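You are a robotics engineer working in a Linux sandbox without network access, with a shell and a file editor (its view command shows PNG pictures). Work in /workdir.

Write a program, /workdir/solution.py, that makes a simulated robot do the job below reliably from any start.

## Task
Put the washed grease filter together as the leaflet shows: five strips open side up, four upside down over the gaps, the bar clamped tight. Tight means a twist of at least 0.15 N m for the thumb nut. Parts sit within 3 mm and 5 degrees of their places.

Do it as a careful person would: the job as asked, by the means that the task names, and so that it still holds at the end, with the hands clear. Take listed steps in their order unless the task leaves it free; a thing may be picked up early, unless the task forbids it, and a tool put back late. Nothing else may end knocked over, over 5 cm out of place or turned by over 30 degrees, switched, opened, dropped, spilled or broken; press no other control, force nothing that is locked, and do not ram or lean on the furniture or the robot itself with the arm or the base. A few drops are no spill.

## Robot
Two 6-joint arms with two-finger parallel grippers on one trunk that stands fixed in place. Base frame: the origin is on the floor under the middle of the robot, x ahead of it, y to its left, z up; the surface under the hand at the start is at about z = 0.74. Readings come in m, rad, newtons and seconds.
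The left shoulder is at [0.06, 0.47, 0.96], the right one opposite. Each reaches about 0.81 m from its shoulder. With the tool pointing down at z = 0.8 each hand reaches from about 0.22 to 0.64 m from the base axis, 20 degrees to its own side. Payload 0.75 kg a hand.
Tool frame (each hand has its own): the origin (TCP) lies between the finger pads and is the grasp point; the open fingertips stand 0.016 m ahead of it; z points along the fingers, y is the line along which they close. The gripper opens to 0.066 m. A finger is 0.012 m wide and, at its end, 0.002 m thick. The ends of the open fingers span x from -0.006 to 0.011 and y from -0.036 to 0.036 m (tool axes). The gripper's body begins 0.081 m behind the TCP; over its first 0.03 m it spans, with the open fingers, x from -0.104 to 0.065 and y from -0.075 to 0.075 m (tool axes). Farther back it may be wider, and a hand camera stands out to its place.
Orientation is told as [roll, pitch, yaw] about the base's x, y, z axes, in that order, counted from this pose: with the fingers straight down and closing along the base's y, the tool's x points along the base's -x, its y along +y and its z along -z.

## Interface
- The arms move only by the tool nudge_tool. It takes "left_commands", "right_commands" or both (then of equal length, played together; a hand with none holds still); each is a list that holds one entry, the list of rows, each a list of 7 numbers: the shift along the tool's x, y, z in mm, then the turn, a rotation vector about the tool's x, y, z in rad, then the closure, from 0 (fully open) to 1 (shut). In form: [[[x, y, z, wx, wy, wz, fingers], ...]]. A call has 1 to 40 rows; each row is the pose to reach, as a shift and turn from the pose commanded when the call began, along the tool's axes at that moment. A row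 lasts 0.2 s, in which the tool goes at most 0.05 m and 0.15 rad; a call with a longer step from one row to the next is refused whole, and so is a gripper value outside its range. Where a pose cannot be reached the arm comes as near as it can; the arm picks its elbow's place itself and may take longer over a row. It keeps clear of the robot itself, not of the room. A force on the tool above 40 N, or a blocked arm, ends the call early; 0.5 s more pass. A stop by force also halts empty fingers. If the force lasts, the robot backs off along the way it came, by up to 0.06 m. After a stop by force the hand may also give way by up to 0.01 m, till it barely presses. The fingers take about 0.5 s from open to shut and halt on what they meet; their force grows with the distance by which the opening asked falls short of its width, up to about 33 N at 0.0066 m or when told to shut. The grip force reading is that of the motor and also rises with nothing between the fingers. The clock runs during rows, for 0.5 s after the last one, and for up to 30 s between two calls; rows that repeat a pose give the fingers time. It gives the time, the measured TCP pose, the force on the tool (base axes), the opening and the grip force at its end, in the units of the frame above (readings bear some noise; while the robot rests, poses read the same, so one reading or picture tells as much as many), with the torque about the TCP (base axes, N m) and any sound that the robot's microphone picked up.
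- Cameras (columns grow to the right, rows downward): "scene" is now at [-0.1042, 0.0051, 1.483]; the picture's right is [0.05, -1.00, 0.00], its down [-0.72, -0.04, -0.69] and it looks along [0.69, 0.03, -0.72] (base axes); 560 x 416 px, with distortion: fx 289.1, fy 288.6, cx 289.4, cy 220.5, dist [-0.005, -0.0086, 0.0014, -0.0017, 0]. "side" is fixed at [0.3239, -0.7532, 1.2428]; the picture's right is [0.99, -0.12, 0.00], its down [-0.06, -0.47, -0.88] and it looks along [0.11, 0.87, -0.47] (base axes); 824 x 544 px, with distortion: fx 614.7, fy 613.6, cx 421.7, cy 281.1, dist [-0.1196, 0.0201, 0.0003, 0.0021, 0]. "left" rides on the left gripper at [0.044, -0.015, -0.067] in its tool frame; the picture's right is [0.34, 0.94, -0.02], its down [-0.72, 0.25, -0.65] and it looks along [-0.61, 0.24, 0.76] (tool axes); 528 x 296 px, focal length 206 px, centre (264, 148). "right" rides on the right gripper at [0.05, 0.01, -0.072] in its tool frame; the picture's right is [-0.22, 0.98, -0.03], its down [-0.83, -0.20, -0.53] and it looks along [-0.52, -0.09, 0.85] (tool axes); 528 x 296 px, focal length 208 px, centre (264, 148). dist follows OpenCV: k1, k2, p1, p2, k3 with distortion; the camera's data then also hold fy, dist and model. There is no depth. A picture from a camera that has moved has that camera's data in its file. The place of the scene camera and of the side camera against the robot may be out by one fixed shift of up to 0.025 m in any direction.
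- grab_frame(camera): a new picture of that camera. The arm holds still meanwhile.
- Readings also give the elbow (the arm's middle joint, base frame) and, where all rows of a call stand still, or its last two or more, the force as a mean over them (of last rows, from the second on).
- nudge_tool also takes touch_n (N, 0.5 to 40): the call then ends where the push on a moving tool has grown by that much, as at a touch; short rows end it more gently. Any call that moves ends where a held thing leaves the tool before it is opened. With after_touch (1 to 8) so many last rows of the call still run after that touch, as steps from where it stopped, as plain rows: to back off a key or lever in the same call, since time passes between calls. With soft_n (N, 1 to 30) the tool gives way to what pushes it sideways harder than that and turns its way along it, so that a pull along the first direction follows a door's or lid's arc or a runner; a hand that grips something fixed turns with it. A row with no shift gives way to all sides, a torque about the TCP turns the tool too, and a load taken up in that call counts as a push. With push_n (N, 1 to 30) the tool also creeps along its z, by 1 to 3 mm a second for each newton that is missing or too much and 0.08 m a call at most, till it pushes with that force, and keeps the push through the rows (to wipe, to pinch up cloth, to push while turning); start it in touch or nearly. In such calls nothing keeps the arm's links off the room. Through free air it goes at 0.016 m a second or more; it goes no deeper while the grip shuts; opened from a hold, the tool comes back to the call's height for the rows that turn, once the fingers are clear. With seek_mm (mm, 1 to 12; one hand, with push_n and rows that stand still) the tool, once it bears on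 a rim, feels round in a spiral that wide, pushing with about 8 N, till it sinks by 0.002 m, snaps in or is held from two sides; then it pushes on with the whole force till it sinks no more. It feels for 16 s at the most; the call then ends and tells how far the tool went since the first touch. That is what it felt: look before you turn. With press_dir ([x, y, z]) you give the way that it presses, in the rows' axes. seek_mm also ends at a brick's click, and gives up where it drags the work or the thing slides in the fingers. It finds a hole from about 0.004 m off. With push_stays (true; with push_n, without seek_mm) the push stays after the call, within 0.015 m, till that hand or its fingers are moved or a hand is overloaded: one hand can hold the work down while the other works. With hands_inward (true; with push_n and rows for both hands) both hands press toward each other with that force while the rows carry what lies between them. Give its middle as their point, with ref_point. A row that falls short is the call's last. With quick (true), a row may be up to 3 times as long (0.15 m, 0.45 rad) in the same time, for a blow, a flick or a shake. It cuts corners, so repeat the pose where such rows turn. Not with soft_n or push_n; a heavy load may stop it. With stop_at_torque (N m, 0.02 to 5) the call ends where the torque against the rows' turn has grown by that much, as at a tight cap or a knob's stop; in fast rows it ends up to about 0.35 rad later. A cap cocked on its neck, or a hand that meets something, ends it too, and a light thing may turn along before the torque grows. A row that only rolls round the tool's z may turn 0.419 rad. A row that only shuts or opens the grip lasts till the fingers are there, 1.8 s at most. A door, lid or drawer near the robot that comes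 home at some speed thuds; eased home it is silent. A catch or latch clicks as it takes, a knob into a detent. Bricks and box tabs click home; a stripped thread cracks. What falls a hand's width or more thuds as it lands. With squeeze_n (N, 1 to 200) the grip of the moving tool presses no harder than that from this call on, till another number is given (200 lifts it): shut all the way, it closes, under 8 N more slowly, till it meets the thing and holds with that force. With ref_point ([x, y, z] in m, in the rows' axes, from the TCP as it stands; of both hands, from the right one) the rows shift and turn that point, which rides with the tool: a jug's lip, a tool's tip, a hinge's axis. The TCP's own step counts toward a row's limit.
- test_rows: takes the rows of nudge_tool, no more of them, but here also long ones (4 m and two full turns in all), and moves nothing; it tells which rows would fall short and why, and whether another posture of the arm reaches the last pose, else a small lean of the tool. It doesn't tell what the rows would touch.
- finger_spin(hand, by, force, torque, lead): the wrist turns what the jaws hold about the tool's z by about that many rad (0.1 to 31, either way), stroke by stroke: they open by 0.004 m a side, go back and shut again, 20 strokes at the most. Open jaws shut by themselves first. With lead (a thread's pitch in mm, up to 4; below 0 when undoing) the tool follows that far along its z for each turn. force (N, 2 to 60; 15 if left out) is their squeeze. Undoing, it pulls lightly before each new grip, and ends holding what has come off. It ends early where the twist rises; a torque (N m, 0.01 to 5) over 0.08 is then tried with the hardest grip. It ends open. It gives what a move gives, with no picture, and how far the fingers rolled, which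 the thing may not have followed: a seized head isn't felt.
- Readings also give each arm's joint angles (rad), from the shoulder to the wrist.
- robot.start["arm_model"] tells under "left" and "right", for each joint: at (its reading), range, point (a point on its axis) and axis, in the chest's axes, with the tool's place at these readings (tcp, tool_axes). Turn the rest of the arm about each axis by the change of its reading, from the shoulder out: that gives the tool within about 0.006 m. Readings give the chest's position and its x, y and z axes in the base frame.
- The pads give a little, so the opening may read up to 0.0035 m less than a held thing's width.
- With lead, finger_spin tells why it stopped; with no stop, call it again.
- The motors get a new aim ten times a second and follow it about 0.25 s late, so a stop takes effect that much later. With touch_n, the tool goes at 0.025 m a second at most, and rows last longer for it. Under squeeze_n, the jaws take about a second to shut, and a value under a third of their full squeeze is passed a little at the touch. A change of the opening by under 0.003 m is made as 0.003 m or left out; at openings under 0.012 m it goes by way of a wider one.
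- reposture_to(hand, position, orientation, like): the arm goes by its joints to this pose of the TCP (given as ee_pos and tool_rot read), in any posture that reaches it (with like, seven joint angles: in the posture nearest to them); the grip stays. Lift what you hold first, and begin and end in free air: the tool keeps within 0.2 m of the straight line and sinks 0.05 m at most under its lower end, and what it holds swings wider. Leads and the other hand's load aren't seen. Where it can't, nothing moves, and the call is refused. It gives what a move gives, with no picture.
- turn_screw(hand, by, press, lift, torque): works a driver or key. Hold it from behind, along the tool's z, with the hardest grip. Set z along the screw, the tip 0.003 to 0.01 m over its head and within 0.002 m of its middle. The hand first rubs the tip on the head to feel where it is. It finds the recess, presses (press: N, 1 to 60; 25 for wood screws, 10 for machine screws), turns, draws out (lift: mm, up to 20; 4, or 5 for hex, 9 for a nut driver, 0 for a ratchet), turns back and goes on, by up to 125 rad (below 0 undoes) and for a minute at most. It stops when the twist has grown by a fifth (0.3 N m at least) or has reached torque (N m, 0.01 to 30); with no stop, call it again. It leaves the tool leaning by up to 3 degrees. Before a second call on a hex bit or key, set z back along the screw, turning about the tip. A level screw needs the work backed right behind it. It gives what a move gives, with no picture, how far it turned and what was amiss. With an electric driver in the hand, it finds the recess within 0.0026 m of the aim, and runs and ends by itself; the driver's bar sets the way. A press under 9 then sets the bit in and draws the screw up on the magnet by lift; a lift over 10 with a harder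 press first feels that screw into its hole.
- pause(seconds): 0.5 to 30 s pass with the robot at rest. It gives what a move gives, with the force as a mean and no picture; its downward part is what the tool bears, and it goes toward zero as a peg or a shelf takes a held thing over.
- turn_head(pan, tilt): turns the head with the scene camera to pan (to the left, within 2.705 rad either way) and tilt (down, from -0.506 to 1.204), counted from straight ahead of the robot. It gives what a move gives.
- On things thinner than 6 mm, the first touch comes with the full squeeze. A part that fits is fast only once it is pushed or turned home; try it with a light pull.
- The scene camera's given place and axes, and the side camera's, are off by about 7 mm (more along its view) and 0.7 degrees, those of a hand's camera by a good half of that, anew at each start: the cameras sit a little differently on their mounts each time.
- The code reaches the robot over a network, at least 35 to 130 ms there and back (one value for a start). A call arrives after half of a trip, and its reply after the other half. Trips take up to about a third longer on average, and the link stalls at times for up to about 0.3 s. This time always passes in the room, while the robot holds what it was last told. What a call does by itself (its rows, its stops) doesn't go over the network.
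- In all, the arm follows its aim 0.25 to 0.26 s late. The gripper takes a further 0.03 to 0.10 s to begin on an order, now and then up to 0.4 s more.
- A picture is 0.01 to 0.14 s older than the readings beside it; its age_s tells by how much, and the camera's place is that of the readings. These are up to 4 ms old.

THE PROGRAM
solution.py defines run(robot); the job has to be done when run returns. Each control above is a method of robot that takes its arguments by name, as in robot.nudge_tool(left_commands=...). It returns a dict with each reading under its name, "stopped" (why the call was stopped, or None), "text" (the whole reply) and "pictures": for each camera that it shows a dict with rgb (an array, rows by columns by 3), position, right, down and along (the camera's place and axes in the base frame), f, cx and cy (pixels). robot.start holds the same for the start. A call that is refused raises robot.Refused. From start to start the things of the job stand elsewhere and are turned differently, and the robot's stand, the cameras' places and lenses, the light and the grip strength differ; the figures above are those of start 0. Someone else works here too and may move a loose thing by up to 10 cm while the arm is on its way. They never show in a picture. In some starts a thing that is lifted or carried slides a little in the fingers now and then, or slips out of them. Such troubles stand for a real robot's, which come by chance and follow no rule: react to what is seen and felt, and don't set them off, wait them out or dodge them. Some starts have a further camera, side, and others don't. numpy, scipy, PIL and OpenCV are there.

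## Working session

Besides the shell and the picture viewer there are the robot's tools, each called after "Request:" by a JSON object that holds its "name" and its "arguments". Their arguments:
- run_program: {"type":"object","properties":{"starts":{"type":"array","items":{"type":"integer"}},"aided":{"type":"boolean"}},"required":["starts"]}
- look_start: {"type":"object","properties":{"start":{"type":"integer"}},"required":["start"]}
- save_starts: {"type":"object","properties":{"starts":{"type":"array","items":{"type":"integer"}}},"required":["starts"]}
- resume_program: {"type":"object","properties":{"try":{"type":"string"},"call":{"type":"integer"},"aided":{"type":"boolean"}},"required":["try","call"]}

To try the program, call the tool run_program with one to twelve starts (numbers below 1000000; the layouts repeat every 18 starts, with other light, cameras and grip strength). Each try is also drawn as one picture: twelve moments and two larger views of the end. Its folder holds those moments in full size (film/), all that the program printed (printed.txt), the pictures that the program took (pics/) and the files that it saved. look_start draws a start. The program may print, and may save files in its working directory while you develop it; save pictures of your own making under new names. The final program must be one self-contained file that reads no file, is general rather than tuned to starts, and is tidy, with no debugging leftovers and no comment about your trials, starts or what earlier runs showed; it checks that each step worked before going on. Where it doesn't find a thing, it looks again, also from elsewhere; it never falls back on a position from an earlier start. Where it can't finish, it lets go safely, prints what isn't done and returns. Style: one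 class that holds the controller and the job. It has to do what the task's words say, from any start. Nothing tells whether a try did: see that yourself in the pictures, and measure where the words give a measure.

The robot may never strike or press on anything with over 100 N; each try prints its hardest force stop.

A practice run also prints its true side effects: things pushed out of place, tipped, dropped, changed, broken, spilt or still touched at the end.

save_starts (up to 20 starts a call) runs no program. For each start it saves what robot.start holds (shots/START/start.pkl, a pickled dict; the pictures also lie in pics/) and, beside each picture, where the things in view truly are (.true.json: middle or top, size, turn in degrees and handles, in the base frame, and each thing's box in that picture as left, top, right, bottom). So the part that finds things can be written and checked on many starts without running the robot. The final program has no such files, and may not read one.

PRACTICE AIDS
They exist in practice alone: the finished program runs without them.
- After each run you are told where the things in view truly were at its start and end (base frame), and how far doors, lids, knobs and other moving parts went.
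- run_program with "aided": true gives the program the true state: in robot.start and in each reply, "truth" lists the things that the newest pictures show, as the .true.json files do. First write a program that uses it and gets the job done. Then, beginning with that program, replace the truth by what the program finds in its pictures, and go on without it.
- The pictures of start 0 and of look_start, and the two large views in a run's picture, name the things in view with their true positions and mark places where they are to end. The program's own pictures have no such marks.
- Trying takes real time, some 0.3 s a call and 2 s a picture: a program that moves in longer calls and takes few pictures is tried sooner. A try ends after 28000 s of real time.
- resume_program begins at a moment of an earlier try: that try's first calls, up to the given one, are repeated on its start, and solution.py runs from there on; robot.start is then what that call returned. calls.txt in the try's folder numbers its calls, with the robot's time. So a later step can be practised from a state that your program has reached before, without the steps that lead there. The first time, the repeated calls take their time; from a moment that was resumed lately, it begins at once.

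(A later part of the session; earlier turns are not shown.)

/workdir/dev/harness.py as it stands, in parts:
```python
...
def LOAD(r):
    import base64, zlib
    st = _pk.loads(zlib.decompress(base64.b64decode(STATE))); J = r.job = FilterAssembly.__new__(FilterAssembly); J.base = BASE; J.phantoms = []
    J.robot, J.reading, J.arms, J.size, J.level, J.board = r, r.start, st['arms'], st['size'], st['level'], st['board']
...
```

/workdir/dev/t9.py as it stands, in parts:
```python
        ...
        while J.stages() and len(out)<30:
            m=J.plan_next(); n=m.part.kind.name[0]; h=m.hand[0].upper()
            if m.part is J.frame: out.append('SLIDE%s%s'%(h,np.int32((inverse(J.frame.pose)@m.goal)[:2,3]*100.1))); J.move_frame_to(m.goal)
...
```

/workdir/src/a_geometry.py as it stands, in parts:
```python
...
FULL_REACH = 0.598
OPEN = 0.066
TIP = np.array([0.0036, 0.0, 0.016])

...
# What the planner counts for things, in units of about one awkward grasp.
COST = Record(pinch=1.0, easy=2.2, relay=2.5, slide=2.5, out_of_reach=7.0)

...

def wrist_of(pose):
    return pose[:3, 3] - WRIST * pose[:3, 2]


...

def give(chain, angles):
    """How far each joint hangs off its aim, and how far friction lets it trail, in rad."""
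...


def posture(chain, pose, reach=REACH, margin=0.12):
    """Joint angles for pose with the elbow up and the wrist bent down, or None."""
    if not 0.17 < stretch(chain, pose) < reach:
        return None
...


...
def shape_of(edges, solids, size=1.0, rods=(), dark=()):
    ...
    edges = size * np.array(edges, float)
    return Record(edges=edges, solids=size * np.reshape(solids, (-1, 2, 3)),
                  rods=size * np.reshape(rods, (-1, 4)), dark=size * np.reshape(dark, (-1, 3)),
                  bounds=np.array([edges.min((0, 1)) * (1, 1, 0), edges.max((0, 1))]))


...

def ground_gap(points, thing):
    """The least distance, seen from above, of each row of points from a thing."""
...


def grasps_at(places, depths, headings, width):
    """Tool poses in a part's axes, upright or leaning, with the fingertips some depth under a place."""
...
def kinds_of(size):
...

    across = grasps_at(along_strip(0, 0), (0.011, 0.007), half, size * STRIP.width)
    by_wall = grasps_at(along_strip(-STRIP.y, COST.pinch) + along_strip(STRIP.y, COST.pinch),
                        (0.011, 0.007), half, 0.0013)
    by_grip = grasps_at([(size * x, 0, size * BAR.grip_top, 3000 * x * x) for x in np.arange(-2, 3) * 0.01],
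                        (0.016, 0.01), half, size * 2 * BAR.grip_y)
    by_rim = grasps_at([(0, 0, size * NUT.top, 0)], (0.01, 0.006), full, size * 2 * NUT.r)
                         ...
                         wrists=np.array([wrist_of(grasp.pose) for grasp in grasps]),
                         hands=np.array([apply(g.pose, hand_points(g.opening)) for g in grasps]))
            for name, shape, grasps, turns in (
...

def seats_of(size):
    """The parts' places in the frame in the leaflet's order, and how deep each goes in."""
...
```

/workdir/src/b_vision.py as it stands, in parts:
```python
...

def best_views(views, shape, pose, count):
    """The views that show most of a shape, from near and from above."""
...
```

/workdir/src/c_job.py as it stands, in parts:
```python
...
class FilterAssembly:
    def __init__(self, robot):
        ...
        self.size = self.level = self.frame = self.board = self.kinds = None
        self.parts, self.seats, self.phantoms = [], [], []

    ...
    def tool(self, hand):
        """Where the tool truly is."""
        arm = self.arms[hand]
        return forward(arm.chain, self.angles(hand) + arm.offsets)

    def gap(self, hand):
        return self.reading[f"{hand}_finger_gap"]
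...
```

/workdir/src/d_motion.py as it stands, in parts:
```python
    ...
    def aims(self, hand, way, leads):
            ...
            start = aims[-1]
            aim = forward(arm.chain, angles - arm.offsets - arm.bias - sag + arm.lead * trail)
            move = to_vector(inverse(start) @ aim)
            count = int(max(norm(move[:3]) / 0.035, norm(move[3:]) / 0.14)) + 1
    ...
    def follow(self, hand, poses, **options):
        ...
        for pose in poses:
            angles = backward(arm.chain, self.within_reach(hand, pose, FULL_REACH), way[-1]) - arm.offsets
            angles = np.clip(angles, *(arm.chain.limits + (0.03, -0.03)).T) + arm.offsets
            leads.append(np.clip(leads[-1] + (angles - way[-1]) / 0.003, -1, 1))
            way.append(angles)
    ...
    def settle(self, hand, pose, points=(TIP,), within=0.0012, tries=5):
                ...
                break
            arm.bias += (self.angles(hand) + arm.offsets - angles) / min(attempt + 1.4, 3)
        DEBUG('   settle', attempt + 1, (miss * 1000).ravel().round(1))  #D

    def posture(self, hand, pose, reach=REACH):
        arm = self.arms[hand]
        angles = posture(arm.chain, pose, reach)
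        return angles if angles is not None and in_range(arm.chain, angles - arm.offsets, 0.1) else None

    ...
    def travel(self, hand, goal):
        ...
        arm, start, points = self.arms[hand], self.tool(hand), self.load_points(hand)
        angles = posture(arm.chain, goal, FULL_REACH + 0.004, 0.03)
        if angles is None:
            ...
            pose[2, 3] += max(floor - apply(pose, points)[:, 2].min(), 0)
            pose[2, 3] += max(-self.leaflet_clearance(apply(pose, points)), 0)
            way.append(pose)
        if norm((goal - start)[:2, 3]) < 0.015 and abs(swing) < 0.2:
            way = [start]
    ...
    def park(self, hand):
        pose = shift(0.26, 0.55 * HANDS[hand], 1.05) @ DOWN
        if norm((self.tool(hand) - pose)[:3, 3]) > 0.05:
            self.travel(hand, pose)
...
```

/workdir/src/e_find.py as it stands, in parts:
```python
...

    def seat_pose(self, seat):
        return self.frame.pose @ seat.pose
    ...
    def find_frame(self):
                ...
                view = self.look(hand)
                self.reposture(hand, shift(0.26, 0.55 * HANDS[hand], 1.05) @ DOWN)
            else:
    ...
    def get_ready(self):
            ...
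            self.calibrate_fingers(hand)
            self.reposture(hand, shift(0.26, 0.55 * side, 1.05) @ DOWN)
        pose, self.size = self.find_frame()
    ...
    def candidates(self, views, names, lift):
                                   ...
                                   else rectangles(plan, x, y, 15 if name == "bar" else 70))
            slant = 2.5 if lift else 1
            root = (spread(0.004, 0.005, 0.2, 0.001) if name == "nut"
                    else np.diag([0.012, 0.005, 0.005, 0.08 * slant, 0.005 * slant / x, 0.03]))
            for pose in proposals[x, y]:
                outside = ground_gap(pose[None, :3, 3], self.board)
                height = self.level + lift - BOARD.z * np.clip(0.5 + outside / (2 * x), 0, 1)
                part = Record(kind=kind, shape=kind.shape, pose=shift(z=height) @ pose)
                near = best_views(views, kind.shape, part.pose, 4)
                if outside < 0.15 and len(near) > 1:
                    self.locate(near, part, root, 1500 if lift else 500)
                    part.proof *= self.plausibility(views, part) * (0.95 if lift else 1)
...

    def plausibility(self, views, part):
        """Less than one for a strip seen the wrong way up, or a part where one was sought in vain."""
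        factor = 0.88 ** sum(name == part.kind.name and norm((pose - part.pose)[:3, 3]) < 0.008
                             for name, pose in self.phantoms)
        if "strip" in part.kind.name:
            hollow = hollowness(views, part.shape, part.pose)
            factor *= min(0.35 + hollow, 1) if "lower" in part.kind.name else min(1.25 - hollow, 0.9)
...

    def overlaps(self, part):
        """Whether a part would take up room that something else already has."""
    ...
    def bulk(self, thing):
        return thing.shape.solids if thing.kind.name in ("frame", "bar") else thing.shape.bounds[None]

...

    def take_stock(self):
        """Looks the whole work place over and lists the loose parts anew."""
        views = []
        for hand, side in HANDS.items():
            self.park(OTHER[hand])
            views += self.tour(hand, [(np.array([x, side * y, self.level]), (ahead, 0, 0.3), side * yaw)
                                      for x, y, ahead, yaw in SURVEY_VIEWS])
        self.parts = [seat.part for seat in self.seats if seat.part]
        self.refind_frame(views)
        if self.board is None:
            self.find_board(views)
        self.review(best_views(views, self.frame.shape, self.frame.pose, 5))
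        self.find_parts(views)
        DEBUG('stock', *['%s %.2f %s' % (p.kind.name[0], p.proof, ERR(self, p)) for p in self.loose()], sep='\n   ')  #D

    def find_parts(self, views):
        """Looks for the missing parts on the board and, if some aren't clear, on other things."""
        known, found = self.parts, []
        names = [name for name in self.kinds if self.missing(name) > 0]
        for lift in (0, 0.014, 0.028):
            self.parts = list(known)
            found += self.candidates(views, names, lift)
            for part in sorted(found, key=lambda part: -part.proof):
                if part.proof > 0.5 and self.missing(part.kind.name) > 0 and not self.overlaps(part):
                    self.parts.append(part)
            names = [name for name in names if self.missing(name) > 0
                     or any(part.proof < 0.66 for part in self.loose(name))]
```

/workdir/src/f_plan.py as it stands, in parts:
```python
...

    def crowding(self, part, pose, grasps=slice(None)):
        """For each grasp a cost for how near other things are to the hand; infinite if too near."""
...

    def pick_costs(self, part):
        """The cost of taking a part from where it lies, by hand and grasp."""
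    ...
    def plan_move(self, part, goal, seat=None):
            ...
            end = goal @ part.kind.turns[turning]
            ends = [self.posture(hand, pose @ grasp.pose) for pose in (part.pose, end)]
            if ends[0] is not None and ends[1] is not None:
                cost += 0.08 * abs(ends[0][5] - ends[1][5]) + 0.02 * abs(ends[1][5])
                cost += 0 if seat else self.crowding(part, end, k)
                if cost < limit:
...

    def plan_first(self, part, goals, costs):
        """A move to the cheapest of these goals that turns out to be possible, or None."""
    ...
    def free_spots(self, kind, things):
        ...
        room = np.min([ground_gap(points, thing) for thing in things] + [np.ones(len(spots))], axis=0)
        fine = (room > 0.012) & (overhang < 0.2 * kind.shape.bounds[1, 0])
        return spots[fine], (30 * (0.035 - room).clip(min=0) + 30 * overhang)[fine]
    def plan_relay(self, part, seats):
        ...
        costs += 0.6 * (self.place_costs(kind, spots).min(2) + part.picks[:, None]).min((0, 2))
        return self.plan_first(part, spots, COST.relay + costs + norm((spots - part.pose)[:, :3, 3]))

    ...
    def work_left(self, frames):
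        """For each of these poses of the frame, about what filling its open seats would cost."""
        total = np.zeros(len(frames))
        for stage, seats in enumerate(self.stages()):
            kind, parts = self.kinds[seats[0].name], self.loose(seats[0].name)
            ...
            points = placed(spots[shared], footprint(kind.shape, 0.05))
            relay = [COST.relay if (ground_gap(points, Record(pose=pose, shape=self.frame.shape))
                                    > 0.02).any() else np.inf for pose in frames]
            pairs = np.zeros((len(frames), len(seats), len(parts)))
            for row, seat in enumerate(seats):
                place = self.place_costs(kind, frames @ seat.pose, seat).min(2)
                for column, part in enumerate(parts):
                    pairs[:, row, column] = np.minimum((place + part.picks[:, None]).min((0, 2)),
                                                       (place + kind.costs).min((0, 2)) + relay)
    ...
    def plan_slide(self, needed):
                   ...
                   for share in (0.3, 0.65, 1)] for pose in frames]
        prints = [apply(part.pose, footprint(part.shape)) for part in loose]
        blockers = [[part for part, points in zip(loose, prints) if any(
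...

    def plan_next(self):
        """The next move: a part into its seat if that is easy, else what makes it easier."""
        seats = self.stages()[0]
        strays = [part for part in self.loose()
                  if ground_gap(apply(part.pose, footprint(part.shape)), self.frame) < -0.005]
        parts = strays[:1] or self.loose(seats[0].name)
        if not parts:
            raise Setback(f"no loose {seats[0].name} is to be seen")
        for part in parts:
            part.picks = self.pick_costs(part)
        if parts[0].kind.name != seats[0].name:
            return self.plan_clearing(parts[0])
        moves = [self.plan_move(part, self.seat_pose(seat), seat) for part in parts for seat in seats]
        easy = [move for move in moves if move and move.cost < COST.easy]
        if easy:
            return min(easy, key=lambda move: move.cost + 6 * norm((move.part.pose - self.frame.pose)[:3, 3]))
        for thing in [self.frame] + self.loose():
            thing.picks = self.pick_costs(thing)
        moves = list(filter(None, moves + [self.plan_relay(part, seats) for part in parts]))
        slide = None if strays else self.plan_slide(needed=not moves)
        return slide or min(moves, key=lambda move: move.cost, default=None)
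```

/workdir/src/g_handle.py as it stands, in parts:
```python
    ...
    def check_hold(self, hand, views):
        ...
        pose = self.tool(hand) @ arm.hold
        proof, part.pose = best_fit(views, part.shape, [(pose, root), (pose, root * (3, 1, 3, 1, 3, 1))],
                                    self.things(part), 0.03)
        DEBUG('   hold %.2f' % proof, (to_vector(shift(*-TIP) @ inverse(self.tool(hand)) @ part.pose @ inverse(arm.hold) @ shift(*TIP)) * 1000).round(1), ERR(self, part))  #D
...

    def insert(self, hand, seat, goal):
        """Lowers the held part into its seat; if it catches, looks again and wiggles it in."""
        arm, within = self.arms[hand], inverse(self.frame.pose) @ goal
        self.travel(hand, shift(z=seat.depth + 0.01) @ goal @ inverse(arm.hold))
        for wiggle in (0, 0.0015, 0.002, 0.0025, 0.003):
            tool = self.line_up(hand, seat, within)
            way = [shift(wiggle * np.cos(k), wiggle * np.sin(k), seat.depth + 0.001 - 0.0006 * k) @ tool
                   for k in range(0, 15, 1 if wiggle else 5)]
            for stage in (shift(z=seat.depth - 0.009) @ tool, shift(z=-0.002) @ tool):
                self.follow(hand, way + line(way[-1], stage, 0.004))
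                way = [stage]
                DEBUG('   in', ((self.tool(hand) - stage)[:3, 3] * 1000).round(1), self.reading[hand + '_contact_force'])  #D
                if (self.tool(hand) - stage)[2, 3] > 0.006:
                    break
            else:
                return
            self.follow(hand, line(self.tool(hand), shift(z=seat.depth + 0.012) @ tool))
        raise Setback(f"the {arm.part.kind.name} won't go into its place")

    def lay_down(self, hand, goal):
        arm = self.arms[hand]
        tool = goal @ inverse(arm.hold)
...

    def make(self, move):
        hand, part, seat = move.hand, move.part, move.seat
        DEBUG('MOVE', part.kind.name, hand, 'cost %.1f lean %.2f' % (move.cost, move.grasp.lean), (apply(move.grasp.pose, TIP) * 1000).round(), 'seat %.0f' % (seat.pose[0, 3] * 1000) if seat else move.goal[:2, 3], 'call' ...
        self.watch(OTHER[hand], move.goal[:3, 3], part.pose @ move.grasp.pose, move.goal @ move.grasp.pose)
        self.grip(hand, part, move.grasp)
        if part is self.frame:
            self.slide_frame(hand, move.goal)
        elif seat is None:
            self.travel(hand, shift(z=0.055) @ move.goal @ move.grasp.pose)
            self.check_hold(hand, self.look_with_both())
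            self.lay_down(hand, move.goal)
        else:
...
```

View /workdir/v/a.png

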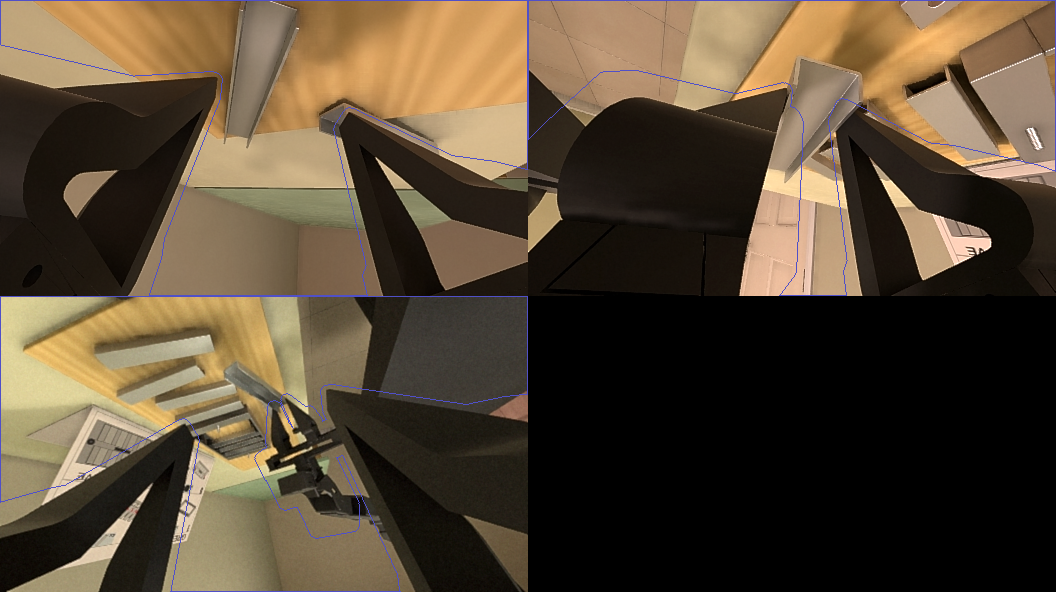

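```bash
cd /workdir && export OMP_NUM_THREADS=1 && cp -r src /tmp/src_bak1 && python3 - <<'E'
import sys; sys.path.insert(0,'dev'); from ed import *
# ---- kinematics / body
sub("OPEN = 0.066\n","JOINT_MARGINS = np.array([0.12, 0.03, 0.12, 0.12, 0.12, 0.12])\nDECK = Record(front=0.178, top=0.88, side=0.66, slope=0.55)\nOPEN = 0.066\n")
sub("def posture(chain, pose, reach=REACH, margin=0.12):","def posture(chain, pose, reach, margin):")
sub("def give(chain, angles):",'''def body_clearance(points):
    """How far the nearest of some points is ahead of the robot's deck and shoulders."""
    x, y, z = np.moveaxis(points, -1, 0)
    return np.min(x - DECK.front + DECK.slope * (z - DECK.top).clip(min=0), axis=-1,
                  initial=1.0, where=np.abs(y) < DECK.side)


def give(chain, angles):''')
sub("    if not 0.17 < stretch(chain, pose) < reach:","    if not 0.15 < stretch(chain, pose) < reach:")
sub('''        angles = posture(arm.chain, pose, reach)
        return angles if angles is not None and in_range(arm.chain, angles - arm.offsets, 0.1) else None''',
'''        angles = posture(arm.chain, pose, reach, JOINT_MARGINS)
        if angles is None or not in_range(arm.chain, angles - arm.offsets, JOINT_MARGINS):
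            return None
        as_read = forward(arm.chain, angles - arm.offsets)
        return angles if body_clearance(placed([pose, as_read], hand_points(OPEN))).min() > 0 else None''')
sub('''            aim = forward(arm.chain, angles - arm.offsets - arm.bias - sag + arm.lead * trail)
''','''            angles = angles - arm.offsets - arm.bias - sag + arm.lead * trail
            aim = forward(arm.chain, np.clip(angles, *(arm.chain.limits + (0.01, -0.01)).T))
''')
sub('''            angles = backward(arm.chain, self.within_reach(hand, pose, FULL_REACH), way[-1]) - arm.offsets
            angles = np.clip(angles, *(arm.chain.limits + (0.03, -0.03)).T) + arm.offsets
''','''            angles = backward(arm.chain, self.within_reach(hand, pose, FULL_REACH), way[-1])
''')
sub('''        arm = self.arms[hand]
        angles = backward(arm.chain, pose, self.angles(hand))
''','''        arm, pose = self.arms[hand], self.within_reach(hand, pose, FULL_REACH)
        angles = backward(arm.chain, pose, self.angles(hand))
''')
sub('''            arm.bias += (self.angles(hand) + arm.offsets - angles) / min(attempt + 1.4, 3)
''','''            excess = self.angles(hand) + arm.offsets - angles
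            arm.bias = np.clip(arm.bias + excess / min(attempt + 1.4, 3), -0.02, 0.02)
''')
sub("FULL_REACH + 0.004, 0.03)","FULL_REACH + 0.004, -0.01)")
sub('''            pose[2, 3] += max(-self.leaflet_clearance(apply(pose, points)), 0)
''','''            pose[2, 3] += max(-self.leaflet_clearance(apply(pose, points)), 0)
            pose[0, 3] += max(0.01 - body_clearance(apply(pose, points)), 0)
''')
sub("pose = shift(0.26, 0.55 * HANDS[hand], 1.05) @ DOWN\n        if norm","pose = parking_pose(hand)\n        if norm")
sub("self.reposture(hand, shift(0.26, 0.55 * HANDS[hand], 1.05) @ DOWN)","self.reposture(hand, parking_pose(hand))")
sub("self.reposture(hand, shift(0.26, 0.55 * side, 1.05) @ DOWN)","self.reposture(hand, parking_pose(hand))")
sub("def wrist_of(pose):",'''def parking_pose(hand):
    return shift(0.26, 0.55 * HANDS[hand], 1.05) @ DOWN


def wrist_of(pose):''')
# ---- grasps with a sideways approach
redef('grasps_at','''
def grasps_at(places, depths, headings, width, slant=0.0):
    """Tool poses in a part's axes, with the fingertips some depth under a place. Where the hand
    comes in at a sideways slant, the part squares up to the fingers as they close."""
    attitudes = [(lean, 0) for lean in (0, -0.16, 0.16, -0.32, 0.32, -0.48, 0.48, -0.68, 0.68)]
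    attitudes += [(0, roll) for roll in (-slant, slant) if slant]
    grasps = []
    for (x, y, top, cost), depth, angle in itertools.product(places, depths, headings):
        place = shift(x, y, top - depth) @ turn(z=angle)
        for lean, roll in attitudes:
            tool = turn(y=lean) @ DOWN @ shift(*-TIP)
            grasps.append(Record(
                pose=place @ tool, approach=place @ turn(x=roll) @ tool, lean=lean, depth=depth,
                width=width, opening=max(width + 0.0075, 0.0125),
                cost=cost + 7 * lean ** 2 + 1.2 * (depth < depths[0]) + COST.slant * bool(roll)))
    return grasps
''')
sub("COST = Record(pinch=1.0, easy=2.2,","COST = Record(pinch=1.0, slant=2.5, mishap=1.5, easy=2.2,")
sub("half, size * STRIP.width)","half, size * STRIP.width, 0.2)")
sub("(0.011, 0.007), half, 0.0013)","(0.011, 0.007), half, 0.0013, 0.35)")
sub("half, size * 2 * BAR.grip_y)","half, size * 2 * BAR.grip_y, 0.3)")
sub("apply(g.pose, hand_points(g.opening))","apply(g.approach, hand_points(g.opening))")
sub('''    return Record(edges=edges, solids=size * np.reshape(solids, (-1, 2, 3)),
''','''    blocks = [*solids, *(box((x - r, x + r), (-r, r), heights) for x, r, *heights in rods)]
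    return Record(edges=edges, solids=size * np.reshape(solids, (-1, 2, 3)), blocks=size * np.array(blocks),
''')
# ---- planner
redef('crowding','''
    def crowding(self, kind, pose, things, grasps=slice(None)):
        """For each grasp a cost for how near these things are to the hand; infinite if too near."""
        points = apply(pose, kind.hands[grasps])
        room = self.height_over_ground(points) + 0.001
        for thing in things:
            if ground_gap(pose[None, :3, 3], thing) < 0.2:
                room = np.minimum(room, distances(points, thing.pose, thing.shape.blocks))
        tips, rest = room[..., :12].min(-1), room.min(-1)
        cost = 800 * (0.002 - tips).clip(min=0) + 600 * (0.001 - rest).clip(min=0)
        clear = (self.leaflet_clearance(points) > 0) & (body_clearance(points) > 0)
        return np.where((tips > -0.001) & (rest > -0.0025) & clear, cost, np.inf)
''')
redef('pick_costs','''
    def pick_costs(self, part, *ignored):
        """The cost of taking a part from where it lies, by hand and grasp."""
        kind = part.kind
        things = self.loose() if part is self.frame else self.things(part, *ignored)
        costs = kind.costs + self.crowding(kind, part.pose, things)
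        for wrist in self.mishaps:
            costs += COST.mishap * np.exp(-(norm(apply(part.pose, kind.wrists) - wrist) / 0.02) ** 2)
        wrists = [wrist_of(part.pose @ grasp.approach) for grasp in kind.grasps]
        return np.array([np.where(norm(wrists - arm.chain.points[1]) < REACH, costs, np.inf)
                         for arm in self.arms.values()])
''')
sub("ends = [self.posture(hand, pose @ grasp.pose) for pose in (part.pose, end)]","ends = [self.posture(hand, pose) for pose in (part.pose @ grasp.approach, end @ grasp.pose)]")
sub("cost += 0 if seat else self.crowding(part, end, k)","if not seat:\n                    cost += self.crowding(part.kind, end, self.neighbours(part), k)")
sub("things = self.loose() if part is self.frame else self.things(part, *ignored)\n        costs = kind.costs + self.crowding(kind, part.pose, things)","costs = kind.costs + self.crowding(kind, part.pose, self.neighbours(part, *ignored))")
sub("    def seat_pose(self, seat):",'''    def neighbours(self, part, *but):
        """The things that stay behind when this one is moved."""
        return self.loose() if part is self.frame else self.things(part, *but)

    def height_over_ground(self, points):
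        return np.minimum(distances(points, self.board.pose, self.board.shape.solids),
                          points[..., 2] - self.level + BOARD.z)

    def seat_pose(self, seat):''')
redef('plan_first','''
    def plan_first(self, part, goals, costs, seats=()):
        """A move to the cheapest of these goals that turns out to be possible, and from which the
        part can go on to one of the seats."""
        for index in np.argsort(costs)[:min(40, np.isfinite(costs).sum())]:
            move = self.plan_move(part, goals[index])
            if move and seats:
                there = Record(kind=part.kind, pose=move.goal)
                there.picks = self.pick_costs(there, part)
                if not any(self.plan_move(there, self.seat_pose(seat), seat) for seat in seats):
                    continue
            if move:
                move.cost = costs[index]
                return move
        return None
''')
sub("        return self.plan_first(part, spots, COST.relay + costs + norm((spots - part.pose)[:, :3, 3]))",
"""        costs += COST.relay * (1 + part.relays) + norm((spots - part.pose)[:, :3, 3])
        return self.plan_first(part, spots, costs, seats)""")
sub("fine = (room > 0.012) & (overhang < 0.2 * kind.shape.bounds[1, 0])","fine = (room > 0.012) & (overhang < 0.2 * kind.shape.bounds[1, 0]) & (spots[:, 0, 3] > DECK.front + 0.1)")
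sub("part = Record(kind=kind, shape=kind.shape, pose=shift(z=height) @ pose)","part = Record(kind=kind, shape=kind.shape, pose=shift(z=height) @ pose, relays=0)")
sub('''            pairs = np.zeros((len(frames), len(seats), len(parts)))
''','''            picks = [np.where([[ground_gap(outline(part), other) > 0.018] for other in moved],
                              self.pick_costs(part, self.frame)[:, None], part.picks[:, None])
                     for part in parts]
            pairs = np.zeros((len(frames), len(seats), len(parts)))
''')
sub('''            relay = [COST.relay if (ground_gap(points, Record(pose=pose, shape=self.frame.shape))
                                    > 0.02).any() else np.inf for pose in frames]''','''            relay = [COST.relay if (ground_gap(points, other) > 0.02).any() else np.inf for other in moved]''')
sub("        total = np.zeros(len(frames))\n","        total, moved = np.zeros(len(frames)), [Record(pose=pose, shape=self.frame.shape) for pose in frames]\n")
sub('''                for column, part in enumerate(parts):
                    pairs[:, row, column] = np.minimum((place + part.picks[:, None]).min((0, 2)),''','''                for column, pick in enumerate(picks):
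                    pairs[:, row, column] = np.minimum((place + pick).min((0, 2)),''')
sub("def ground_gap(points, thing):",'''def outline(thing):
    return apply(thing.pose, footprint(thing.shape))


def middle(thing):
    return apply(thing.pose, thing.shape.bounds.mean(0))


def ground_gap(points, thing):''')
sub("prints = [apply(part.pose, footprint(part.shape)) for part in loose]","prints = [outline(part) for part in loose]")
redef('plan_next','''
    def plan_next(self):
        """The next move: a part into its seat if that is easy, else what makes it easier."""
        seats = self.stages()[0]
        strays = [part for part in self.loose() if ground_gap(outline(part), self.frame) < -0.005
                  or outline(part)[:, 2].max() > self.level + 0.012]
        parts = [max(strays, key=lambda part: middle(part)[2])] if strays else self.loose(seats[0].name)
        if not parts:
            raise Setback(f"no loose {seats[0].name} is to be seen")
        for part in parts:
            part.picks = self.pick_costs(part)
        if parts[0].kind.name != seats[0].name:
            return self.plan_clearing(parts[0])
        moves = [self.plan_move(part, self.seat_pose(seat), seat) for part in parts for seat in seats]
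        easy = [move for move in moves if move and move.cost < COST.easy]
        if easy:
            return min(easy, key=lambda move: move.cost + 6 * norm(middle(move.part) - middle(self.frame)))
        for thing in [self.frame] + self.loose():
            thing.picks = self.pick_costs(thing)
        moves = list(filter(None, moves + [self.plan_relay(part, seats) for part in parts]))
        slide = None if strays else self.plan_slide(needed=not moves)
        if slide or moves:
            return slide or min(moves, key=lambda move: move.cost)
        close = [thing for thing in self.loose()
                 if any(thing is not part and ground_gap(outline(part), thing) < 0.02 for part in parts)]
        return next(filter(None, map(self.plan_clearing, parts if strays else close)), None)
''')
sub("self.parts, self.seats, self.phantoms = [], [], []","self.parts, self.seats, self.phantoms, self.mishaps = [], [], [], []")
# ---- finder
redef('locate','''
    def locate(self, views, part, slant=1.0, draws=1500):
        """Fits a loose part, as lying flat if that fits about as well, and gives the proof."""
        others = [thing for thing in self.things(part) if norm(middle(thing) - middle(part)) < 0.25]
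        root = (spread(0.004, 0.005, 0.25, 0.001) if part.kind.name == "nut" else
                np.diag([0.012, 0.005, 0.005, 0.08 * slant, 0.005 * slant / part.shape.bounds[1, 0], 0.03]))
        part.pose = search(views, part.shape, part.pose, root, others, draws).pose
        part.proof = support(views, part.shape, part.pose, others)
        feet = outline(part)[:, 2]
        for height in (self.level, self.level - BOARD.z):
            if part.proof > 0.45 and np.abs(feet + 0.001 - height).max() < 0.007:
                pose = search(views, part.shape, level_at(part.pose, height),
                              spread(0.002, 0.0001, 0.001, 0.01), others, 300).pose
                proof = support(views, part.shape, pose, others)
                if proof > part.proof - 0.1:
                    part.pose, part.proof = pose, max(proof, part.proof)
        return part.proof
''')
sub('''            slant = 2.5 if lift else 1
            root = (spread(0.004, 0.005, 0.2, 0.001) if name == "nut"
                    else np.diag([0.012, 0.005, 0.005, 0.08 * slant, 0.005 * slant / x, 0.03]))
''','')
sub("self.locate(near, part, root, 1500 if lift else 500)","self.locate(near, part, *((2.5, 1500) if lift else (1, 500)))")
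sub("    def overlaps(self, part):",'''    def rests(self, part):
        """Whether a part would lie on something with both its halves, and not be sunk in the ground."""
        points = np.linspace(*part.shape.edges.swapaxes(0, 1), 30).reshape(-1, 3)
        halves, points = np.outer((-1, 1), points[:, 0]) > -0.015, apply(part.pose, points)
        ground = self.height_over_ground(points)
        gaps = np.min([ground] + [distances(points, thing.pose, self.bulk(thing))
                                  for thing in self.things(part)], axis=0)
        return ground.min() > -0.005 and all(gaps[half].min() < 0.0065 for half in halves)

    def overlaps(self, part):''')
sub('return thing.shape.solids if thing.kind.name in ("frame", "bar")','return thing.shape.blocks if thing.kind.name in ("frame", "bar")')
redef('take_stock','''
    def take_stock(self):
        """Looks the whole work place over and lists the loose parts anew."""
        views, before = [], self.loose()
        for hand, side in HANDS.items():
            self.park(OTHER[hand])
            views += self.tour(hand, [(np.array([x, side * y, self.level]), (ahead, 0, 0.3), side * yaw)
                                      for x, y, ahead, yaw in SURVEY_VIEWS])
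        self.parts = [seat.part for seat in self.seats if seat.part]
        self.refind_frame(views)
        if self.board is None:
            self.find_board(views)
        self.review(best_views(views, self.frame.shape, self.frame.pose, 5))
        known = self.parts
        self.find_parts(views, known, before)
        doubtful = [part for part in self.loose()
                    if part.proof < 0.66 or np.ptp([*outline(part)[:, 2], self.level]) > 0.003]
        DEBUG('stock', *['%s %.2f %s' % (p.kind.name[0], p.proof, ERR(self, p)) for p in self.loose()], sep='\\n   ')  #D
        for part in sorted(doubtful, key=lambda part: part.pose[1, 3]):
            hand = self.nearest_hand(part.pose)
            self.park(OTHER[hand])
            views += self.tour(hand, [(middle(part), aside * part.pose[:3, 1] + (0, 0, 0.18), 0.0)
                                      for aside in (-0.08, 0.08)])
        if doubtful:
            self.find_parts(views, known, before, self.loose())
            DEBUG('restock', *['%s %.2f %s' % (p.kind.name[0], p.proof, ERR(self, p)) for p in self.loose()], sep='\\n   ')  #D
''')
redef('find_parts','''
    def find_parts(self, views, known, before, hints=()):
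        """Looks for the missing parts where they were, on the board and, if some aren't clear,
        on other things."""
        self.parts, found = list(known), []
        for part in (*before, *hints):
            again = Record(**vars(part))
            self.locate(best_views(views, part.shape, part.pose, 4), again)
            again.proof *= self.plausibility(views, again) * (1.08 if len(found) < len(before) else 1)
            found.append(again)
        names = [name for name in self.kinds if self.missing(name) > 0]
        for lift in (0, 0.014, 0.028):
            self.parts = list(known)
            found += self.candidates(views, names, lift)
            waiting = sorted((part for part in found if part.proof > 0.5), key=lambda part: -part.proof)
            while waiting := [part for part in waiting if self.missing(part.kind.name) > 0]:
                part = waiting.pop(next((k for k, part in enumerate(waiting) if self.rests(part)), 0))
                if not self.overlaps(part):
                    self.parts.append(part)
            names = [name for name in names if self.missing(name) > 0
                     or any(part.proof < 0.66 for part in self.loose(name))]
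''')
sub("    def gap(self, hand):",'''    def nearest_hand(self, pose):
        return "left" if pose[1, 3] > 0 else "right"

    def gap(self, hand):''')
sub("hand = min(HANDS, key=lambda hand: stretch(self.arms[hand].chain, place @ DOWN))","hand = self.nearest_hand(place)")
# ---- handling
redef('grip','''
    def inspect(self, hand, part, grasp):
        """Looks at a loose part from aside and from just above; tells if it has hardly moved."""
        was, tool = middle(part), part.pose @ grasp.approach
        aside = part.pose[:3, 1] * np.sign(part.pose[:3, 1] @ (self.arms[hand].chain.points[1] - was))
        views = self.tour(hand, [(was, 0.08 * aside + (0, 0, 0.19), heading(tool @ DOWN))])
        self.travel(hand, shift(z=0.04) @ tool)
        views.append(self.look(hand))
        proof = self.locate(views, part) * self.right_way_up(views, part)
        DEBUG('   found', ERR(self, part), '%.2f %.2f' % (part.proof, proof), 'moved %.1f' % (norm(middle(part) - was) * 1000))  #D
        if proof < 0.52 or not self.rests(part):
            self.phantoms.append((part.kind.name, was))
            self.parts = self.things(self.frame, part)
            raise Setback(f"the {part.kind.name} isn't where it was")
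        return norm(middle(part) - was) < 0.006

    def grip(self, hand, part, grasp):
        """Goes down round a part and grips it."""
        arm, goal = self.arms[hand], part.pose @ grasp.approach
        above = part.pose @ shift(z=grasp.depth + 0.008) @ grasp.approach
        arm.closure = 1 - grasp.opening / OPEN
        self.follow(hand, line(self.tool(hand), above))
        self.settle(hand, above)
        self.follow(hand, line(above, goal, 0.005))
        DEBUG('   down', ((self.tool(hand) - goal)[:3, 3] * 1000).round(1))  #D
        if (self.tool(hand) - goal)[2, 3] > 0.004:
            raise Setback(f"the fingers didn't get down round the {part.kind.name}")
        self.set_gap(hand, 0)
        DEBUG('   gap %.1f of %.1f' % (self.gap(hand) * 1000, grasp.width * 1000), self.reading[hand + '_grasp_force'])  #D
        if not -0.005 < self.gap(hand) - grasp.width < 0.003:
            raise Setback(f"the fingers didn't close on the {part.kind.name}")
        arm.part, arm.grasp, arm.origin = part, grasp, self.tool(hand)
        arm.hold = inverse(arm.origin) @ goal @ inverse(grasp.pose)
        arm.hold[1, 3] = inverse(grasp.pose)[1, 3]

    def grip_on_frame(self, hand, part, grasp):
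        """Grips the frame or what is fast on it, after a look from just above."""
        self.travel(hand, shift(z=0.04) @ part.pose @ grasp.pose)
        self.track_frame(self.look_with_both(), 0.004)
        self.grip(hand, part, grasp)
''')
sub("        self.grip(hand, nut, grasp)\n","        self.grip_on_frame(hand, nut, grasp)\n")
sub('''        proof, part.pose = best_fit(views, part.shape, [(pose, root), (pose, root * (3, 1, 3, 1, 3, 1))],
                                    self.things(part), 0.03)''','''        guesses = [(pose, root * factors) for factors in (1, (3, 1, 3, 3, 3, 1), (8, 1, 2, 1, 1, 1))]
        proof, part.pose = best_fit(views, part.shape, guesses, self.things(part), 0.03)''')
redef('line_up','''
    def size_up(self, hand, seat, within):
        """Comes down to just over a seat and sees how the frame and the held part truly lie."""
        arm, other = self.arms[hand], OTHER[hand]
        tool, side = self.frame.pose @ within @ arm.grasp.pose, HANDS[other]
        low = apply(tool @ arm.hold, corners(arm.part.shape.bounds))[:, 2].min()
        tool = shift(z=self.seat_pose(seat)[2, 3] + seat.depth + 0.01 - low) @ tool
        self.travel(hand, shift(z=0.05) @ tool)
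        self.watch(other, self.seat_pose(seat)[:3, 3])
        overview = self.look(hand)
        blank_out(overview, [apply(overview.tool @ arm.hold, arm.part.shape.edges[:, 0])])
        self.follow(hand, line(self.tool(hand), tool))
        views = self.look_with_both()
        if seat.name == "bar":
            stud = apply(self.frame.pose, self.size * np.array([side * FRAME.stud_x, 0, FRAME.stud_top]))
            views += self.tour(other, [(stud, (x, side * y, z), side * yaw) for x, y, z, yaw in STUD_VIEWS])
        self.check_hold(hand, views)
        self.track_frame(views + [overview])
''')
redef('insert','''
    def insert(self, hand, seat, goal):
        """Lowers the held part into its seat; if it catches, looks again and wiggles it in."""
        arm, within = self.arms[hand], inverse(self.frame.pose) @ goal
        for wiggle in (0, 0.001, 0.0015, 0.002, 0.003):
            self.size_up(hand, seat, within)
            ways = [self.frame.pose @ within @ way_in(seat.depth, tilt, wiggle) @ inverse(arm.hold)
                    for tilt in ((-1, 1) if "strip" in seat.name else (0,))]
            way = min(ways, key=lambda way: max(stretch(arm.chain, way[0]), REACH - 0.02) + 0.02 * way[0, 2, 2])
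            if any(self.posture(hand, pose, FULL_REACH) is None for pose in way[[0, -1]]):
                raise Setback(f"the {arm.part.kind.name} has turned too far in the fingers")
            self.settle(hand, way[0], apply(arm.hold, 0.8 * arm.part.shape.bounds * (1, 0, 0)), 0.0008)
            for stage in (way[1:-1], line(way[-2], way[-1], 0.004)):
                self.follow(hand, stage)
                DEBUG('   in', ((self.tool(hand) - stage[-1])[:3, 3] * 1000).round(1), self.reading[hand + '_contact_force'])  #D
                if (self.tool(hand) - stage[-1])[2, 3] > 0.006:
                    break
            else:
                return
        raise Setback(f"the {arm.part.kind.name} won't go into its place")
''')
sub("def seats_of(size):",'''def way_in(depth, tilt, wiggle):
    """A part's poses on its way into a seat, in the seat's axes. A strip is tilted one way or the
    other: it dips one end in and brings that up to the wall, so that the other end goes clear."""
    slip = tilt * (0.0027 + wiggle)
    heights = (0.01, 0, -0.001, -0.011) if tilt else (0.005, 0, -0.003, -0.008)
    marks = np.cumsum([0, 3, 13 if wiggle else 3, 4])
    way = []
    for k in range(marks[-1] + 1):
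        x, z, pitch, radius = (np.interp(k, marks, values) for values in (
            (-slip, -slip, slip, slip), heights, (0.07, 0.07, 0.07, 0.035), (0, 0.4, 1, 0)))
        way.append(shift(x + wiggle * radius * np.cos(k) * (not tilt), wiggle * radius * np.sin(k), depth + z)
                   @ turn(y=tilt * pitch))
    return np.array(way + [shift(z=-0.002)])


def seats_of(size):''')
redef('lay_down','''
    def lay_down(self, hand, tool):
        """Sets the held part down with the tool at this pose."""
        arm = self.arms[hand]
        self.travel(hand, shift(z=0.015) @ tool)
        self.follow(hand, line(self.tool(hand), shift(z=-0.002) @ tool, 0.004))
        arm.part.pose = tool @ arm.hold
        self.let_go(hand)
''')
sub("self.lay_down(hand, arm.origin)","self.lay_down(hand, arm.origin)")
redef('make','''
    def make(self, move):
        hand, part, seat, grasp = move.hand, move.part, move.seat, move.grasp
        DEBUG('MOVE', part.kind.name, hand, 'cost %.1f lean %.2f' % (move.cost, move.grasp.lean), (apply(move.grasp.pose, TIP) * 1000).round(), 'seat %.0f' % (seat.pose[0, 3] * 1000) if seat else move.goal[:2, 3], 'call', len(self.robot.log)); SAVE(self)  #D
        self.watch(OTHER[hand], move.goal[:3, 3], part.pose @ grasp.pose, move.goal @ grasp.pose)
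        if part is not self.frame and not self.inspect(hand, part, grasp):
            return
        self.mishaps.append(wrist_of(part.pose @ grasp.pose))
        if part is self.frame:
            self.grip_on_frame(hand, part, grasp)
            self.slide_frame(hand, move.goal)
        elif seat is None:
            self.grip(hand, part, grasp)
            self.travel(hand, shift(z=0.055) @ move.goal @ grasp.pose)
            self.check_hold(hand, self.look_with_both())
            tool = move.goal @ inverse(self.arms[hand].hold)
            self.lay_down(hand, move.goal @ grasp.pose if self.posture(hand, tool, FULL_REACH) is None else tool)
            part.pose, part.relays = move.goal, part.relays + 1
        else:
            self.grip(hand, part, grasp)
            self.insert(hand, seat, move.goal)
            seat.part, part.pose = part, self.seat_pose(seat)
            self.let_go(hand)
            views = self.look_over(hand, move.goal[:3, 3])
            self.track_frame(views)
            self.review(views)
        self.mishaps.pop()
''')
E
sed -i 's/J.phantoms = \[\]/J.phantoms = []; J.mishaps = []/' dev/harness.py; cat dev/t9.py dev/t10.py
```

```text
from lib import *
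import sys
def synth(k):
    S,tr=shot(k); T={}
    for c in ('scene','side','left','right'):
        f=f'/workdir/shots/{k}/pics/000_{c}.true.json'
        if os.path.exists(f):
            for t in json.load(open(f))['things']: T[t['name'],tuple(t['centre'])]=t
    T=list(T.values()); J=FilterAssembly(Fake([S]))
    f=[t for t in T if t['name']=='filter frame'][0]; J.size=f['size'][0]/.2924; J.level=f['foot_top_z'][0]
    J.kinds,J.seats=kinds_of(J.size),seats_of(J.size)
    def mk(n,p): return Record(kind=J.kinds[n],shape=J.kinds[n].shape,pose=level_at(p,J.level))
    J.frame=mk('frame',tpose(f)@turn(z=np.pi))
    for t in T:
        n={'baffle strip':'upper strip' if t['tilt']>90 else 'lower strip','clamp bar':'bar','thumb nut':'nut'}.get(t['name'])
        if n: J.parts.append(mk(n,tpose(t)))
        if 'board' in t['name']: J.board=Record(pose=level_at(tpose(t),J.level),shape=board_shape(t['size'][0]/.816))
    return J
if __name__=='__main__':
  for k in map(int,sys.argv[1:]):
    J=synth(k); out=[]; t0=time.time(); f0=J.frame.pose[:2,3]
    try:
        while J.stages() and len(out)<30:
            m=J.plan_next(); n=m.part.kind.name[0]; h=m.hand[0].upper()
            if m.part is J.frame: out.append('SLIDE%s%s'%(h,np.int32((inverse(J.frame.pose)@m.goal)[:2,3]*100.1))); J.move_frame_to(m.goal)
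            else:
                m.part.pose=m.goal
                if m.seat: m.seat.part=m.part
                out.append('%s%s%.1f'%(n,h,m.cost) if m.seat else '(%s%s%.1f)'%(n,h,m.cost))
    except Setback as e: out.append('!!!'+str(e))
    print(k,f0,'%.0fs'%(time.time()-t0),' '.join(out),flush=True)
from lib import *
N={'lower strip': 'baffle strip', 'upper strip': 'baffle strip', 'bar': 'clamp bar', 'nut': 'thumb nut'}
for run in sys.argv[1:]:
    L,P,J,r,look=recal(run); P=[p for p in P if p['cam']!='scene']
    V=[look(p) for p in P[20:40]]; T=[t for p in P[20:40] for t in p['o']['truth']]
    f=[t for t in T if t['name']=='filter frame'][-1]; J.frame.pose=level_at(tpose(f)@turn(z=np.pi),J.level); DEBUG0=sys.modules['lib'].DEBUG=lambda *a,**k:0
    J.refind_frame(V); J.find_board(V); t0=time.time()
    C=sorted(J.candidates(V,list(N),0),key=lambda c:-c.proof); out={n:[] for n in N}
    for c in C:
        ctr=apply(c.pose,(0,0,c.shape.bounds[1,2]/2)); n=c.kind.name
        TT=[t for t in T if t['name']==N[n] and ('strip' not in n or (t['tilt']>90)==(n[0]=='u'))]
        e=min(norm(ctr-t['centre']) for t in TT); ov=J.overlaps(c)
        if c.proof<0.45: continue
        if not ov:
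            J.parts.append(c); out[n].append('%.2f(%.0f)'%(c.proof,e*1000) if e<0.008 else 'F%.2f%s'%(c.proof,ctr[:2] if c.proof>0.6 else ''))
        elif e>0.012 and c.proof>0.65 and ground_gap(ctr[None],J.frame)>0: out[n].append('o%.2f(%.0f)'%(c.proof,e*1000))
    print(run,'%.0fs'%(time.time()-t0)); [print('  ',n[0],*o[:9]) for n,o in out.items()]
```

```bash
cd /workdir && export OMP_NUM_THREADS=1 && python3 - <<'E'
import sys; sys.path.insert(0,'dev'); from ed import *
redef('plausibility','''
    def plausibility(self, views, part):
        """Less than one for a strip seen the wrong way up, or a part where one was sought in vain."""
        return right_way_up(views, part) * 0.88 ** sum(
            name == part.kind.name and norm(place - middle(part)) < 0.008 for name, place in self.phantoms)
''')
sub("self.right_way_up(views, part)","right_way_up(views, part)")
sub("def best_views(views, shape, pose, count):",'''def right_way_up(views, part):
    """A factor on a strip's proof for whether it looks as open or as closed as it should."""
    if "strip" not in part.kind.name:
        return 1.0
    hollow = hollowness(views, part.shape, part.pose)
    return min(0.35 + hollow, 1) if "lower" in part.kind.name else min(1.25 - hollow, 0.9)


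def best_views(views, shape, pose, count):''')
sub('''            waiting = sorted((part for part in found if part.proof > 0.5), key=lambda part: -part.proof)
            while waiting := [part for part in waiting if self.missing(part.kind.name) > 0]:
                part = waiting.pop(next((k for k, part in enumerate(waiting) if self.rests(part)), 0))
                if not self.overlaps(part):
                    self.parts.append(part)
''','''            waiting = [part for part in found if part.proof > 0.5]
            while waiting := [part for part in waiting
                              if self.missing(part.kind.name) > 0 and not self.overlaps(part)]:
                waiting.sort(key=lambda part: part.proof * (1 if self.rests(part) else 0.72))
                self.parts.append(waiting.pop())
''')
s=open('dev/t9.py').read().replace("pose=level_at(p,J.level))\n    J.frame","pose=level_at(p,J.level),relays=0)\n    J.frame").replace("m=J.plan_next(); n=","m=J.plan_next()\n            if m is None: raise Setback('none')\n            n=")
open('dev/t9.py','w').write(s)
E
cd dev; (python3 t9.py 0 1 2 3 4 5 6 7 8 > /tmp/a.txt 2>&1 & python3 t9.py 9 10 11 12 13 14 15 16 17 > /tmp/b.txt 2>&1; wait); cat /tmp/a.txt /tmp/b.txt
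```

```text
0 [0.46 0.05] 8s lL0.0 lL0.1 lL1.0 lL1.1 (lL4.2) lR1.3 uR0.2 uR1.0 SLIDER[-12   2] uR0.0 uR0.2 bL2.1 nR0.0 nL0.0
1 [ 0.5  -0.01] 18s lL0.8 lL1.3 lL2.0 SLIDEL[14  2] lL0.2 lL1.2 (uR1.1) SLIDEL[-16   0] uR0.0 uR0.2 SLIDER[-10   2] uR0.1 uR0.1 bR0.0 nR0.0 SLIDER[4 2] nL0.0
2 [0.47 0.09] 7s lL0.0 lL0.0 lL0.3 lL1.1 lL2.1 uR1.6 (uR5.9) uL2.2 SLIDEL[-10   0] uR0.4 uR1.6 bR0.8 nR0.0 nL0.0
3 [0.53 0.02] 14s lL0.7 lL1.2 lL1.7 (lL0.7) SLIDEL[18  2] lL0.1 lL1.1 (uR3.7) uL0.5 (bL1.6) SLIDEL[-22   4] uR0.0 uR0.2 uR1.9 bL1.2 nL0.0 nR0.0
4 [0.45 0.12] 12s lL0.0 lL0.0 lL0.1 lL1.1 lL3.9 (uR1.5) uL1.0 SLIDEL[-6  2] uR0.2 uR1.0 SLIDER[-12   0] uR0.2 bR1.1 nR0.0 nL0.0
5 [ 0.5  -0.04] 10s lL1.5 lL1.8 SLIDEL[10  2] lL0.2 lL0.8 lL2.8 uR0.9 SLIDER[-16  -2] uR0.0 uR0.2 uR0.7 bR0.0 nR0.0 SLIDER[6 2] nL0.1
6 [0.52 0.06] 11s lL0.2 lL0.4 lL1.0 lL1.1 SLIDEL[8 4] lL1.1 SLIDEL[-10   2] uR0.2 SLIDEL[-4  0] uR0.2 SLIDEL[-6  0] uR0.2 uR1.9 bR0.2 nR0.0 nL0.0
7 [0.44 0.14] 11s lL0.0 lL0.1 lL1.0 lL1.0 lL1.1 (uR1.4) uR3.3 SLIDEL[-12   4] uR0.2 uR0.8 SLIDER[-8  0] uR0.3 bR0.6 nR0.0 nL0.0
8 [0.46 0.01] 9s lL0.0 lL0.7 lL1.0 SLIDEL[14  2] lL0.1 lL1.1 SLIDEL[-14   2] uR0.0 uR0.2 uR0.8 SLIDER[-10   0] uR0.2 bR0.0 nR0.0 nL0.0
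9 [0.5  0.06] 13s lL0.1 lL0.2 lL0.4 lL1.0 lL1.8 SLIDEL[12  2] (uR3.1) uL0.4 (uR3.0) uL0.8 SLIDEL[-18   0] uR0.1 uR2.5 bL0.8 nR0.0 nL0.0
10 [0.43 0.2 ] 10s lL0.0 lL0.1 lL1.0 lL1.1 lL1.1 uL1.5 (uR3.1) uL0.0 (uR3.0) uL0.4 (uR3.0) uL0.4 bL0.0 SLIDEL[-12   2] nR0.0 (nL3.0) nL0.0
11 [0.47 0.07] 10s lL0.0 lL0.0 lL0.4 lL1.0 lL1.8 uR1.0 (uR3.6) uL1.0 (uR3.6) uL1.6 (uR5.1) uL1.6 bL0.0 nL0.0 SLIDEL[10  2] nL0.0
12 [0.48 0.01] 12s lL0.2 lL0.8 lL1.0 SLIDEL[14  2] lL0.0 lL1.1 (uR1.5) SLIDEL[-18   0] uR0.0 uR0.0 uR0.5 SLIDER[-4  0] uR0.9 bR0.0 nR0.0 nL0.0
13 [ 0.52 -0.01] 12s lL0.9 lL1.4 lL1.9 (lL5.9) lR0.5 SLIDEL[22  0] lL1.3 (uR3.9) uL1.0 SLIDEL[-28   0] uR0.0 uR0.0 uR0.8 bR0.2 nR0.0 SLIDER[8 2] nL0.1
14 [0.45 0.07] 8s lL0.0 lL0.1 lL0.2 lL1.3 lL2.1 uR0.4 (uR2.0) uL1.1 SLIDER[-12   2] uR0.1 uR0.1 bR0.6 nR0.0 nL0.0
15 [0.46 0.1 ] 7s lL0.0 lL0.0 lL1.0 lL1.1 lL1.5 uR1.7 (uL8.5) uL0.0 SLIDER[-10   4] uR0.0 uR0.8 bL0.2 nR0.0 nL0.0
16 [0.49 0.03] 11s lL0.0 lL0.8 lL1.0 SLIDEL[16  2] lL0.0 lL1.1 (uR1.2) SLIDEL[-22   0] uR0.0 uR0.2 uR0.8 (uR4.3) uR1.9 bR0.8 nR0.0 nL0.0
17 [0.52 0.06] 10s lL0.2 lL0.4 lL1.0 lL1.2 SLIDEL[8 0] lL1.3 (uR4.1) uL0.1 (uR1.1) SLIDEL[-20   0] uR0.1 uR0.1 uR0.8 bR0.8 nR0.0 SLIDER[4 2] nL0.1
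```

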